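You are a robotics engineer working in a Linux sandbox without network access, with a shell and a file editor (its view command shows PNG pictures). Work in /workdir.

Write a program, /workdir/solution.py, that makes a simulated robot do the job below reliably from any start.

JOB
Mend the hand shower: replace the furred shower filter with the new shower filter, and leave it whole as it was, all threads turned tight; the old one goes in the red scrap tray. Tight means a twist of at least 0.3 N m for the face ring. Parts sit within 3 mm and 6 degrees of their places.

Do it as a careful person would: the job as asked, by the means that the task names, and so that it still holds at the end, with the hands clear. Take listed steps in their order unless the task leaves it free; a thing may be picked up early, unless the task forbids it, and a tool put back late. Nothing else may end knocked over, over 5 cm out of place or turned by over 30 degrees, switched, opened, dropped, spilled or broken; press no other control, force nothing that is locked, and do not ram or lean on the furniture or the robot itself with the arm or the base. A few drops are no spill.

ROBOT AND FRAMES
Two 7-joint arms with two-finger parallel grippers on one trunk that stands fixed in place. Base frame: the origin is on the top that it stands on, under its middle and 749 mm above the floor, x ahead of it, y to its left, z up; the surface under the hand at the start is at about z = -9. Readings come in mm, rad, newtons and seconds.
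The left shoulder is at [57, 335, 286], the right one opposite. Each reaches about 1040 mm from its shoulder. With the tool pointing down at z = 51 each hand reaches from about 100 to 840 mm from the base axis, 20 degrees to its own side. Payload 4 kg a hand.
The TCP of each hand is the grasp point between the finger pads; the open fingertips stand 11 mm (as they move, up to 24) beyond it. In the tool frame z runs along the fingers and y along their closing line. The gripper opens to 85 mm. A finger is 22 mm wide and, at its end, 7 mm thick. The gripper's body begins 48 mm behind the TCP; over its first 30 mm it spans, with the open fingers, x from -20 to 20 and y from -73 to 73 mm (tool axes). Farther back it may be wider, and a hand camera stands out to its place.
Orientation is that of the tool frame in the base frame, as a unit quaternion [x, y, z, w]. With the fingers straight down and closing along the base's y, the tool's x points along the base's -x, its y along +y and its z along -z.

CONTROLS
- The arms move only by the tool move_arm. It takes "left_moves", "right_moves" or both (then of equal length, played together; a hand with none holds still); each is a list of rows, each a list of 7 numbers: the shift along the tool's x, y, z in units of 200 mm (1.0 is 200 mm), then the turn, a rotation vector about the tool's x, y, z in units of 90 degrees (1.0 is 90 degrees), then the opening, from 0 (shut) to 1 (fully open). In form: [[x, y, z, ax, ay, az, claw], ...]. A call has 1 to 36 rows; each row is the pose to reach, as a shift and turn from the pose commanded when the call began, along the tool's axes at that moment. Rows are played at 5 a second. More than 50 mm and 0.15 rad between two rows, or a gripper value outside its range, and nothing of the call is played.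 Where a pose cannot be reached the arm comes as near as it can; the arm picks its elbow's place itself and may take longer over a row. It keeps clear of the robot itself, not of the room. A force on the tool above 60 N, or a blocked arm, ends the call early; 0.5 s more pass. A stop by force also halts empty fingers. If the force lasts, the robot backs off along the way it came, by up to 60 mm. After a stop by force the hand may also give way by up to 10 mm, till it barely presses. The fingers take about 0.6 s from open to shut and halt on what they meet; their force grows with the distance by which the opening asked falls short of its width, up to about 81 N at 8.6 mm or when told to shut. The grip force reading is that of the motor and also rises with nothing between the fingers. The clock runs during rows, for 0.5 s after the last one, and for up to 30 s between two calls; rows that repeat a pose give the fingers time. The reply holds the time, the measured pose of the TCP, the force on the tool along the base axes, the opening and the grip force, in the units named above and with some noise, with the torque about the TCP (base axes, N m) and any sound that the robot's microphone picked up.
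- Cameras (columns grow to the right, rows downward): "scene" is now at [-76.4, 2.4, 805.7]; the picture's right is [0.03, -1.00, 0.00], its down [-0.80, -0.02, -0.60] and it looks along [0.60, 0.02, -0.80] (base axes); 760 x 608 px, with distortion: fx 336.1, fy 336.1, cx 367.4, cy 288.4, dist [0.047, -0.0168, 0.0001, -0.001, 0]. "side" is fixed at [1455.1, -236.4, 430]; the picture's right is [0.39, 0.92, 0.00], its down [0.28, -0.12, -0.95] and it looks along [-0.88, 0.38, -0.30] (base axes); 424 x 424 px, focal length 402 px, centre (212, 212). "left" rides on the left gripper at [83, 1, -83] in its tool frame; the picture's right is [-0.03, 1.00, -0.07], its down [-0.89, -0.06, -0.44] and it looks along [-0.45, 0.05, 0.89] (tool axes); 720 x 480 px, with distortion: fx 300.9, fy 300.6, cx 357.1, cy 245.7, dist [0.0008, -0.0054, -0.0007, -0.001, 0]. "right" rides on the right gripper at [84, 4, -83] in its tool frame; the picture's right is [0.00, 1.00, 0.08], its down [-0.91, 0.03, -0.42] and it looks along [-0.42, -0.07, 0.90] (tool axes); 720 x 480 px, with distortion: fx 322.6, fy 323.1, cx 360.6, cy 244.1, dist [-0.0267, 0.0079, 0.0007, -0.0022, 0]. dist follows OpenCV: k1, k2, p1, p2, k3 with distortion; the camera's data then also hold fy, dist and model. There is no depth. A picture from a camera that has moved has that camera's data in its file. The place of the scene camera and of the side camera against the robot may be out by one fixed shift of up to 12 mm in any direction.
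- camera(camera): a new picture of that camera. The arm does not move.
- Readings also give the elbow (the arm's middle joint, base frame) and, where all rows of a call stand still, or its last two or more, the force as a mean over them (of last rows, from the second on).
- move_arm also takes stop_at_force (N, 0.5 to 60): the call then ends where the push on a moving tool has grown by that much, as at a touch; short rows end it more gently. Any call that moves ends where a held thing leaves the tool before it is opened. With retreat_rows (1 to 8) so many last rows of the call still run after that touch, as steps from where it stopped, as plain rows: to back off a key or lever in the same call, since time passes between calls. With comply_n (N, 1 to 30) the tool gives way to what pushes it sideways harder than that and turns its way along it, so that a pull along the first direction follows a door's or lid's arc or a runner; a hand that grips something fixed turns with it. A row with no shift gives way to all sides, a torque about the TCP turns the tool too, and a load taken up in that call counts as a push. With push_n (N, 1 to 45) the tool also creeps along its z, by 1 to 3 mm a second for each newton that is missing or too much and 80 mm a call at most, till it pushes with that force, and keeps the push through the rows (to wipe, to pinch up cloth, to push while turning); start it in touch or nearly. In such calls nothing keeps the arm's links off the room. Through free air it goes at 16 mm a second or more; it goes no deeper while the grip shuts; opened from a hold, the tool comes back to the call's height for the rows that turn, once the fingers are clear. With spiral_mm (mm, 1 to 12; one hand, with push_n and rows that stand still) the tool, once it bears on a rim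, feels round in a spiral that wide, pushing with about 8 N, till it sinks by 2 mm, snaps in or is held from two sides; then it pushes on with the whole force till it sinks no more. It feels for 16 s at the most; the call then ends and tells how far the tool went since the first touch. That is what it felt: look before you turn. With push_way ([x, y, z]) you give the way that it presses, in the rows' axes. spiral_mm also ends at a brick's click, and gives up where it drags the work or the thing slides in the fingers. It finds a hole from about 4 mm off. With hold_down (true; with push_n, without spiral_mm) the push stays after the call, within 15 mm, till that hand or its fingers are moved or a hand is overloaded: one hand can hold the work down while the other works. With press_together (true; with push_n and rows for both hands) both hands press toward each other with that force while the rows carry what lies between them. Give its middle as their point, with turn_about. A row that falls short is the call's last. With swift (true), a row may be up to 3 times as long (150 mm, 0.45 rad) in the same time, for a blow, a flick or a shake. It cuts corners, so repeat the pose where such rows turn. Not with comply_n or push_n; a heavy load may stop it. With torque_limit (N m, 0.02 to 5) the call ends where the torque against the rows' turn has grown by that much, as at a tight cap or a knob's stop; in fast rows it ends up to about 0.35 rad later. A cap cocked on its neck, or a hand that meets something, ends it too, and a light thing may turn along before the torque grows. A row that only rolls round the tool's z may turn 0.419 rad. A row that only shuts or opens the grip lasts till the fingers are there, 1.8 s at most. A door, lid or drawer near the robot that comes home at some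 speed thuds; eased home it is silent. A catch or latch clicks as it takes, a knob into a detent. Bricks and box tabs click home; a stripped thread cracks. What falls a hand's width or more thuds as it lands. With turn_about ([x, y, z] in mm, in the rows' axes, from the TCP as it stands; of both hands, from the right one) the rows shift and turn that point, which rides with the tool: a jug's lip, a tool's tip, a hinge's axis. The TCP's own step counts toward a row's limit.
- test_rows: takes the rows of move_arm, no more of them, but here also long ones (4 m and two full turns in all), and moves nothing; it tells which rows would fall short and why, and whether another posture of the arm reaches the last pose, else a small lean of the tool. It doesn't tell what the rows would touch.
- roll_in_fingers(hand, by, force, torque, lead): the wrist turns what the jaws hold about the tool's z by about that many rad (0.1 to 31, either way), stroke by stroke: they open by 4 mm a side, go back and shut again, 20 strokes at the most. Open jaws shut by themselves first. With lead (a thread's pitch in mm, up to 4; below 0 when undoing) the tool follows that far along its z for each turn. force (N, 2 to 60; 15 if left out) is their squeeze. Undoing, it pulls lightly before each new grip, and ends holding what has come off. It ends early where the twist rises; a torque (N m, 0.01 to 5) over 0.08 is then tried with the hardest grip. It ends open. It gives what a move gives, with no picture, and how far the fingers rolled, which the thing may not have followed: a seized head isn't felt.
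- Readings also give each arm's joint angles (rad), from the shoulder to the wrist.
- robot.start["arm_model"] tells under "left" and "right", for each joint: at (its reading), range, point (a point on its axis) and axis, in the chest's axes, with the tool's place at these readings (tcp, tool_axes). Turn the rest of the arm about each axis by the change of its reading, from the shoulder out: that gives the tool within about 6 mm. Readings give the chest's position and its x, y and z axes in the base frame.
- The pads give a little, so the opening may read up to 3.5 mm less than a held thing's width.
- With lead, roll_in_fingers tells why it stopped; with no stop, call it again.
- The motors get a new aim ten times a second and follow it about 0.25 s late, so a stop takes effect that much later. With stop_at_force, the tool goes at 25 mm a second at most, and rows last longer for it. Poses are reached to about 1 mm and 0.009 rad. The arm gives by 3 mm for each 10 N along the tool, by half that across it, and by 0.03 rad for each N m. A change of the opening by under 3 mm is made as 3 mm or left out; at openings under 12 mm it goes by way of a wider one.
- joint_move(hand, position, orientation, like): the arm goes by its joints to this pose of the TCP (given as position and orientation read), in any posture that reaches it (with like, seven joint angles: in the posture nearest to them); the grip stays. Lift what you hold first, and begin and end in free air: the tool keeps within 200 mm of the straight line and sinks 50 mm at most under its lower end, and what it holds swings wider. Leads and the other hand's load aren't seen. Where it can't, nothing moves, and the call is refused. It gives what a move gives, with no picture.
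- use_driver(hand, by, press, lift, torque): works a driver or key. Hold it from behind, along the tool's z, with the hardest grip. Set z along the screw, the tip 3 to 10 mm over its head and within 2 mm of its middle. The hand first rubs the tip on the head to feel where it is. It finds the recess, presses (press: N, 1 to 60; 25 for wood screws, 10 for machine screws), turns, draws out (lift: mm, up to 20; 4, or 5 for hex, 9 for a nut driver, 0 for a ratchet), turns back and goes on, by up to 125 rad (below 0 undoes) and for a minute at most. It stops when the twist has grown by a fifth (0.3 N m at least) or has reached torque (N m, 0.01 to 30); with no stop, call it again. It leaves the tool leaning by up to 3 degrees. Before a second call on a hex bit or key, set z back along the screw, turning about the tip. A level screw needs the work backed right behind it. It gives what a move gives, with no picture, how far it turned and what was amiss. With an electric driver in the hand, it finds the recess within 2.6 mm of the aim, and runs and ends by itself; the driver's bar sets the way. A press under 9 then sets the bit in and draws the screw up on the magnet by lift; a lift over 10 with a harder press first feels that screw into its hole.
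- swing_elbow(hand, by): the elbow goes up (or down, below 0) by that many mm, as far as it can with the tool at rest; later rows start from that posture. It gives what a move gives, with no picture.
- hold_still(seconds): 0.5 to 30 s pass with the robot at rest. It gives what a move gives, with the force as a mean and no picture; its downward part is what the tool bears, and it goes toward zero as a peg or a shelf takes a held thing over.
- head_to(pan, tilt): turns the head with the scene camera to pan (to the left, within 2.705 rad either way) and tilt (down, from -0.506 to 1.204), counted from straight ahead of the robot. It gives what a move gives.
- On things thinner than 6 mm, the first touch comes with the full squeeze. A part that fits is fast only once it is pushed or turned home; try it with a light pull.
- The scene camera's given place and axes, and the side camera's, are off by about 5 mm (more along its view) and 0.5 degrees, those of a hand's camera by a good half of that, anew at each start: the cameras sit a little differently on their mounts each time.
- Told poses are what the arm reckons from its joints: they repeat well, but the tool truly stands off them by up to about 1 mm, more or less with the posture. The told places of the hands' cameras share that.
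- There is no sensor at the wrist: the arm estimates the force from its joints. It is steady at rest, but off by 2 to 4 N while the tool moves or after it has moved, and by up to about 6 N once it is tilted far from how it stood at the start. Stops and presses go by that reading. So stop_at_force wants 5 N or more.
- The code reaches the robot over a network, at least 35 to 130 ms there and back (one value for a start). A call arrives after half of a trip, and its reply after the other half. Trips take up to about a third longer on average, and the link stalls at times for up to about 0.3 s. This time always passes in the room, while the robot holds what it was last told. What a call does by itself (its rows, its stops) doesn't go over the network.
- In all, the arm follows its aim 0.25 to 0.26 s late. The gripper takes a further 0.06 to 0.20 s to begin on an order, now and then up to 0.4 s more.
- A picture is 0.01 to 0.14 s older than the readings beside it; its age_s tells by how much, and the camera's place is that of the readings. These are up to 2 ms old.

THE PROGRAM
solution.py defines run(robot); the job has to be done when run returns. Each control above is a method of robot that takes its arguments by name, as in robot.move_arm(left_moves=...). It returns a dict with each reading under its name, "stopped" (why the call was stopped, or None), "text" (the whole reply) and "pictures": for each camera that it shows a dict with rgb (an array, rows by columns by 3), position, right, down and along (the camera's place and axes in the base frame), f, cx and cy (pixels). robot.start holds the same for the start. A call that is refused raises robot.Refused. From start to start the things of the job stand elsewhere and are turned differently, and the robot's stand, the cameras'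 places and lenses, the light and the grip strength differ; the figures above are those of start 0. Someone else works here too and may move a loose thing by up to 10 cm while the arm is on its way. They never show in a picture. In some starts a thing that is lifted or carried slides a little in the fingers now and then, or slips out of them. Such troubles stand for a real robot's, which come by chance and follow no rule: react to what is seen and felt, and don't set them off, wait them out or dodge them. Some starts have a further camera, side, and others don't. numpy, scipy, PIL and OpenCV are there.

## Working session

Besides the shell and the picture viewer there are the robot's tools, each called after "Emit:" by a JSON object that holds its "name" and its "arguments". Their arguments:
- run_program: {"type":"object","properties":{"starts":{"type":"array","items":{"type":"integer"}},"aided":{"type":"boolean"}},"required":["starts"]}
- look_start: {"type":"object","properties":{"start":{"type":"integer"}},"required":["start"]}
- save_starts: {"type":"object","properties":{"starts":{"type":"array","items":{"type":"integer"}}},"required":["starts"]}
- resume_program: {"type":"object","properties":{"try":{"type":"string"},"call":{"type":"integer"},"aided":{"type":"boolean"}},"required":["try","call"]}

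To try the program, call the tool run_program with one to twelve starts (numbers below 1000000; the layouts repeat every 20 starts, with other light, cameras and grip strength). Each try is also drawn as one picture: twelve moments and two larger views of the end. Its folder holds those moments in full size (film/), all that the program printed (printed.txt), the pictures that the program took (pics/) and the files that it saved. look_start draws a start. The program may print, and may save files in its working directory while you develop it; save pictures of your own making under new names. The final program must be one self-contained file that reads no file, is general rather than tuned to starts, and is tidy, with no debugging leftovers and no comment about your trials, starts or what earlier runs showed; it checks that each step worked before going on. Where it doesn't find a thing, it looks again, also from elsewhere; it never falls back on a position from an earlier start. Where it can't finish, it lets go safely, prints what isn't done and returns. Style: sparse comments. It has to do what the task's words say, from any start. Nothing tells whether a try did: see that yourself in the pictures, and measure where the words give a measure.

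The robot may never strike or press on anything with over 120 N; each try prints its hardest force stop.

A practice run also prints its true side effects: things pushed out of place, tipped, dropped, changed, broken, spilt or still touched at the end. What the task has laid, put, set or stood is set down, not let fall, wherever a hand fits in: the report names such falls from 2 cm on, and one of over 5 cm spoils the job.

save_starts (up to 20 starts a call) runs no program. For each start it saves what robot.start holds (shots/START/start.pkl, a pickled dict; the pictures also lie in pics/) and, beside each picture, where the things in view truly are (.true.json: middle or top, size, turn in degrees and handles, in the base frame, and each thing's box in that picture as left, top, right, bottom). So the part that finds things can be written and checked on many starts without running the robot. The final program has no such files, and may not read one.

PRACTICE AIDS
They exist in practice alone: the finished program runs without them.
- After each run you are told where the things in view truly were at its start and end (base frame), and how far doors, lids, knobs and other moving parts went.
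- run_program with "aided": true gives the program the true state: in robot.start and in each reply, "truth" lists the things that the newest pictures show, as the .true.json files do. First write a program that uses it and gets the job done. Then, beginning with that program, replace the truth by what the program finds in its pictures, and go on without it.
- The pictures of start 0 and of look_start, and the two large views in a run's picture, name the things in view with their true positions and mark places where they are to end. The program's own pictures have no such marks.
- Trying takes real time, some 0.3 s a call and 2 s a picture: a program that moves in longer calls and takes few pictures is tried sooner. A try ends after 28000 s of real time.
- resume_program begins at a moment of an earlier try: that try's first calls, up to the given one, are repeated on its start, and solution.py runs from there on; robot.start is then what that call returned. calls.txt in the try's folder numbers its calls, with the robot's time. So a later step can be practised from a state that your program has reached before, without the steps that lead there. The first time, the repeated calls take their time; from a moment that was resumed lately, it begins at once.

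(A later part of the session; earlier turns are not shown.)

```bash
cd /workdir && md5sum solution.py bak/final_057.py && python -m py_compile solution.py && wc -l solution.py && ls runs | tail -22 && ls runs/058_start1017 && cat runs/058_start1017/printed.txt | tail -20 && for d in runs/057_* runs/058_*; do echo "$d $(wc -l < $d/calls.txt) $(grep -ciE 'left the|slip|thud' $d/calls.txt) $(tail -1 $d/printed.txt)"; done
```

```text
49a3ab618c688957bc664ef710f584f2  solution.py
49a3ab618c688957bc664ef710f584f2  bak/final_057.py
1282 solution.py
056_start276
056_start277
057_start1000
057_start1001
057_start1002
057_start1003
057_start1004
057_start1005
057_start1006
057_start1007
057_start1008
057_start1009
058_start1010
058_start1011
058_start1012
058_start1013
058_start1014
058_start1015
058_start1016
058_start1017
058_start1018
058_start1019
calls.txt
film
film.png
pics
printed.txt
solution.py
The hand shower is mended.
runs/057_start1000 356 0 The hand shower is mended.
runs/057_start1001 352 0 The hand shower is mended.
runs/057_start1002 330 0 The hand shower is mended.
runs/057_start1003 385 0 The hand shower is mended.
runs/057_start1004 326 0 The hand shower is mended.
runs/057_start1005 367 0 The hand shower is mended.
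runs/057_start1006 369 0 The hand shower is mended.
runs/057_start1007 455 0 The hand shower is mended.
runs/057_start1008 336 0 The hand shower is mended.
runs/057_start1009 385 0 The hand shower is mended.
runs/058_start1010 354 0 The hand shower is mended.
runs/058_start1011 349 0 The hand shower is mended.
runs/058_start1012 356 0 The hand shower is mended.
runs/058_start1013 376 0 The hand shower is mended.
runs/058_start1014 328 0 The hand shower is mended.
runs/058_start1015 347 0 The hand shower is mended.
runs/058_start1016 354 0 The hand shower is mended.
runs/058_start1017 342 0 The hand shower is mended.
runs/058_start1018 368 0 The hand shower is mended.
runs/058_start1019 354 0 The hand shower is mended.
```

View /workdir/runs/058_start1017/film.png

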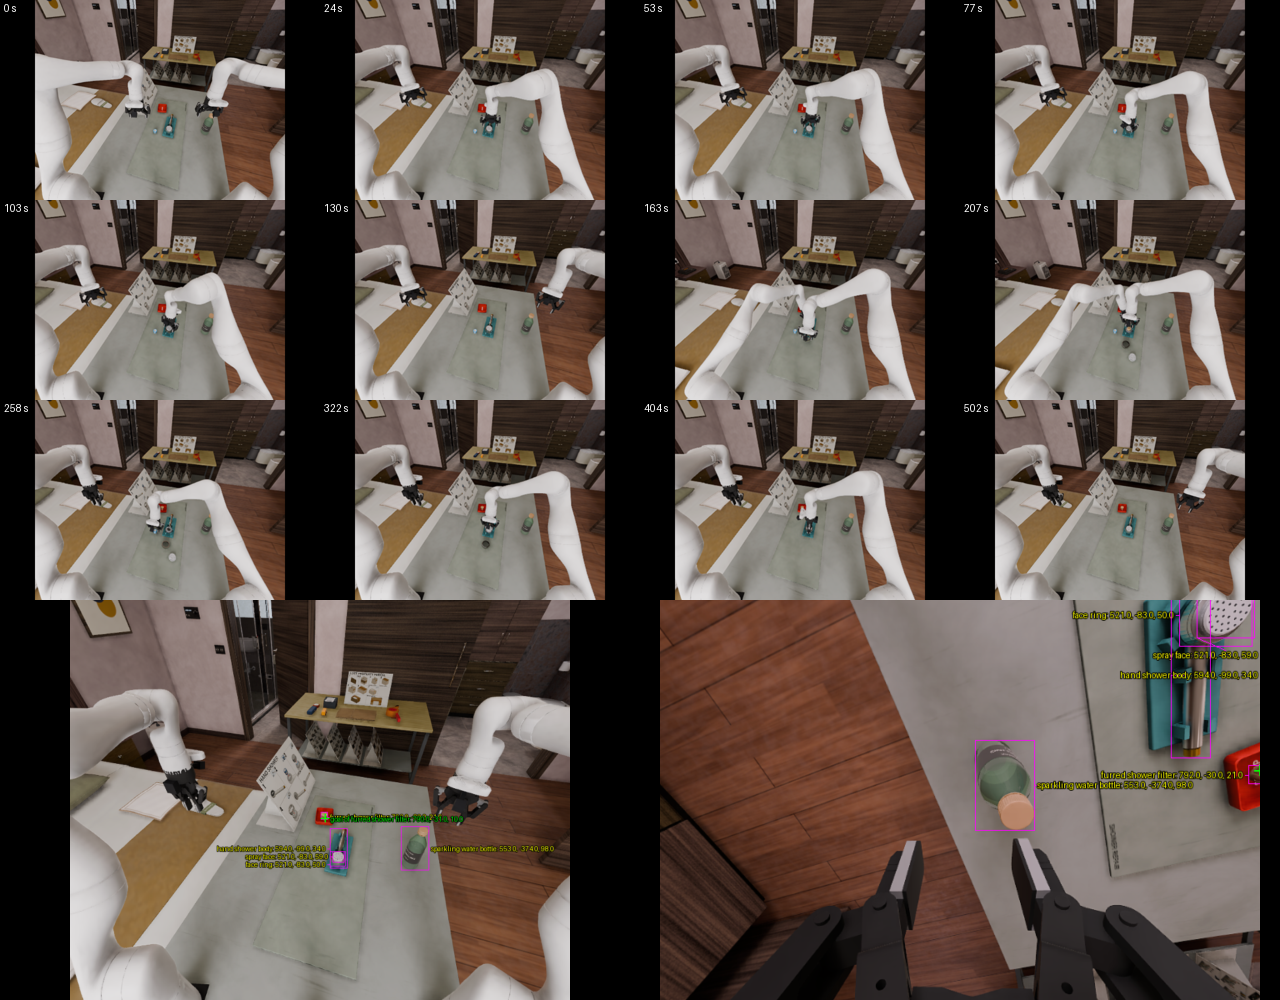

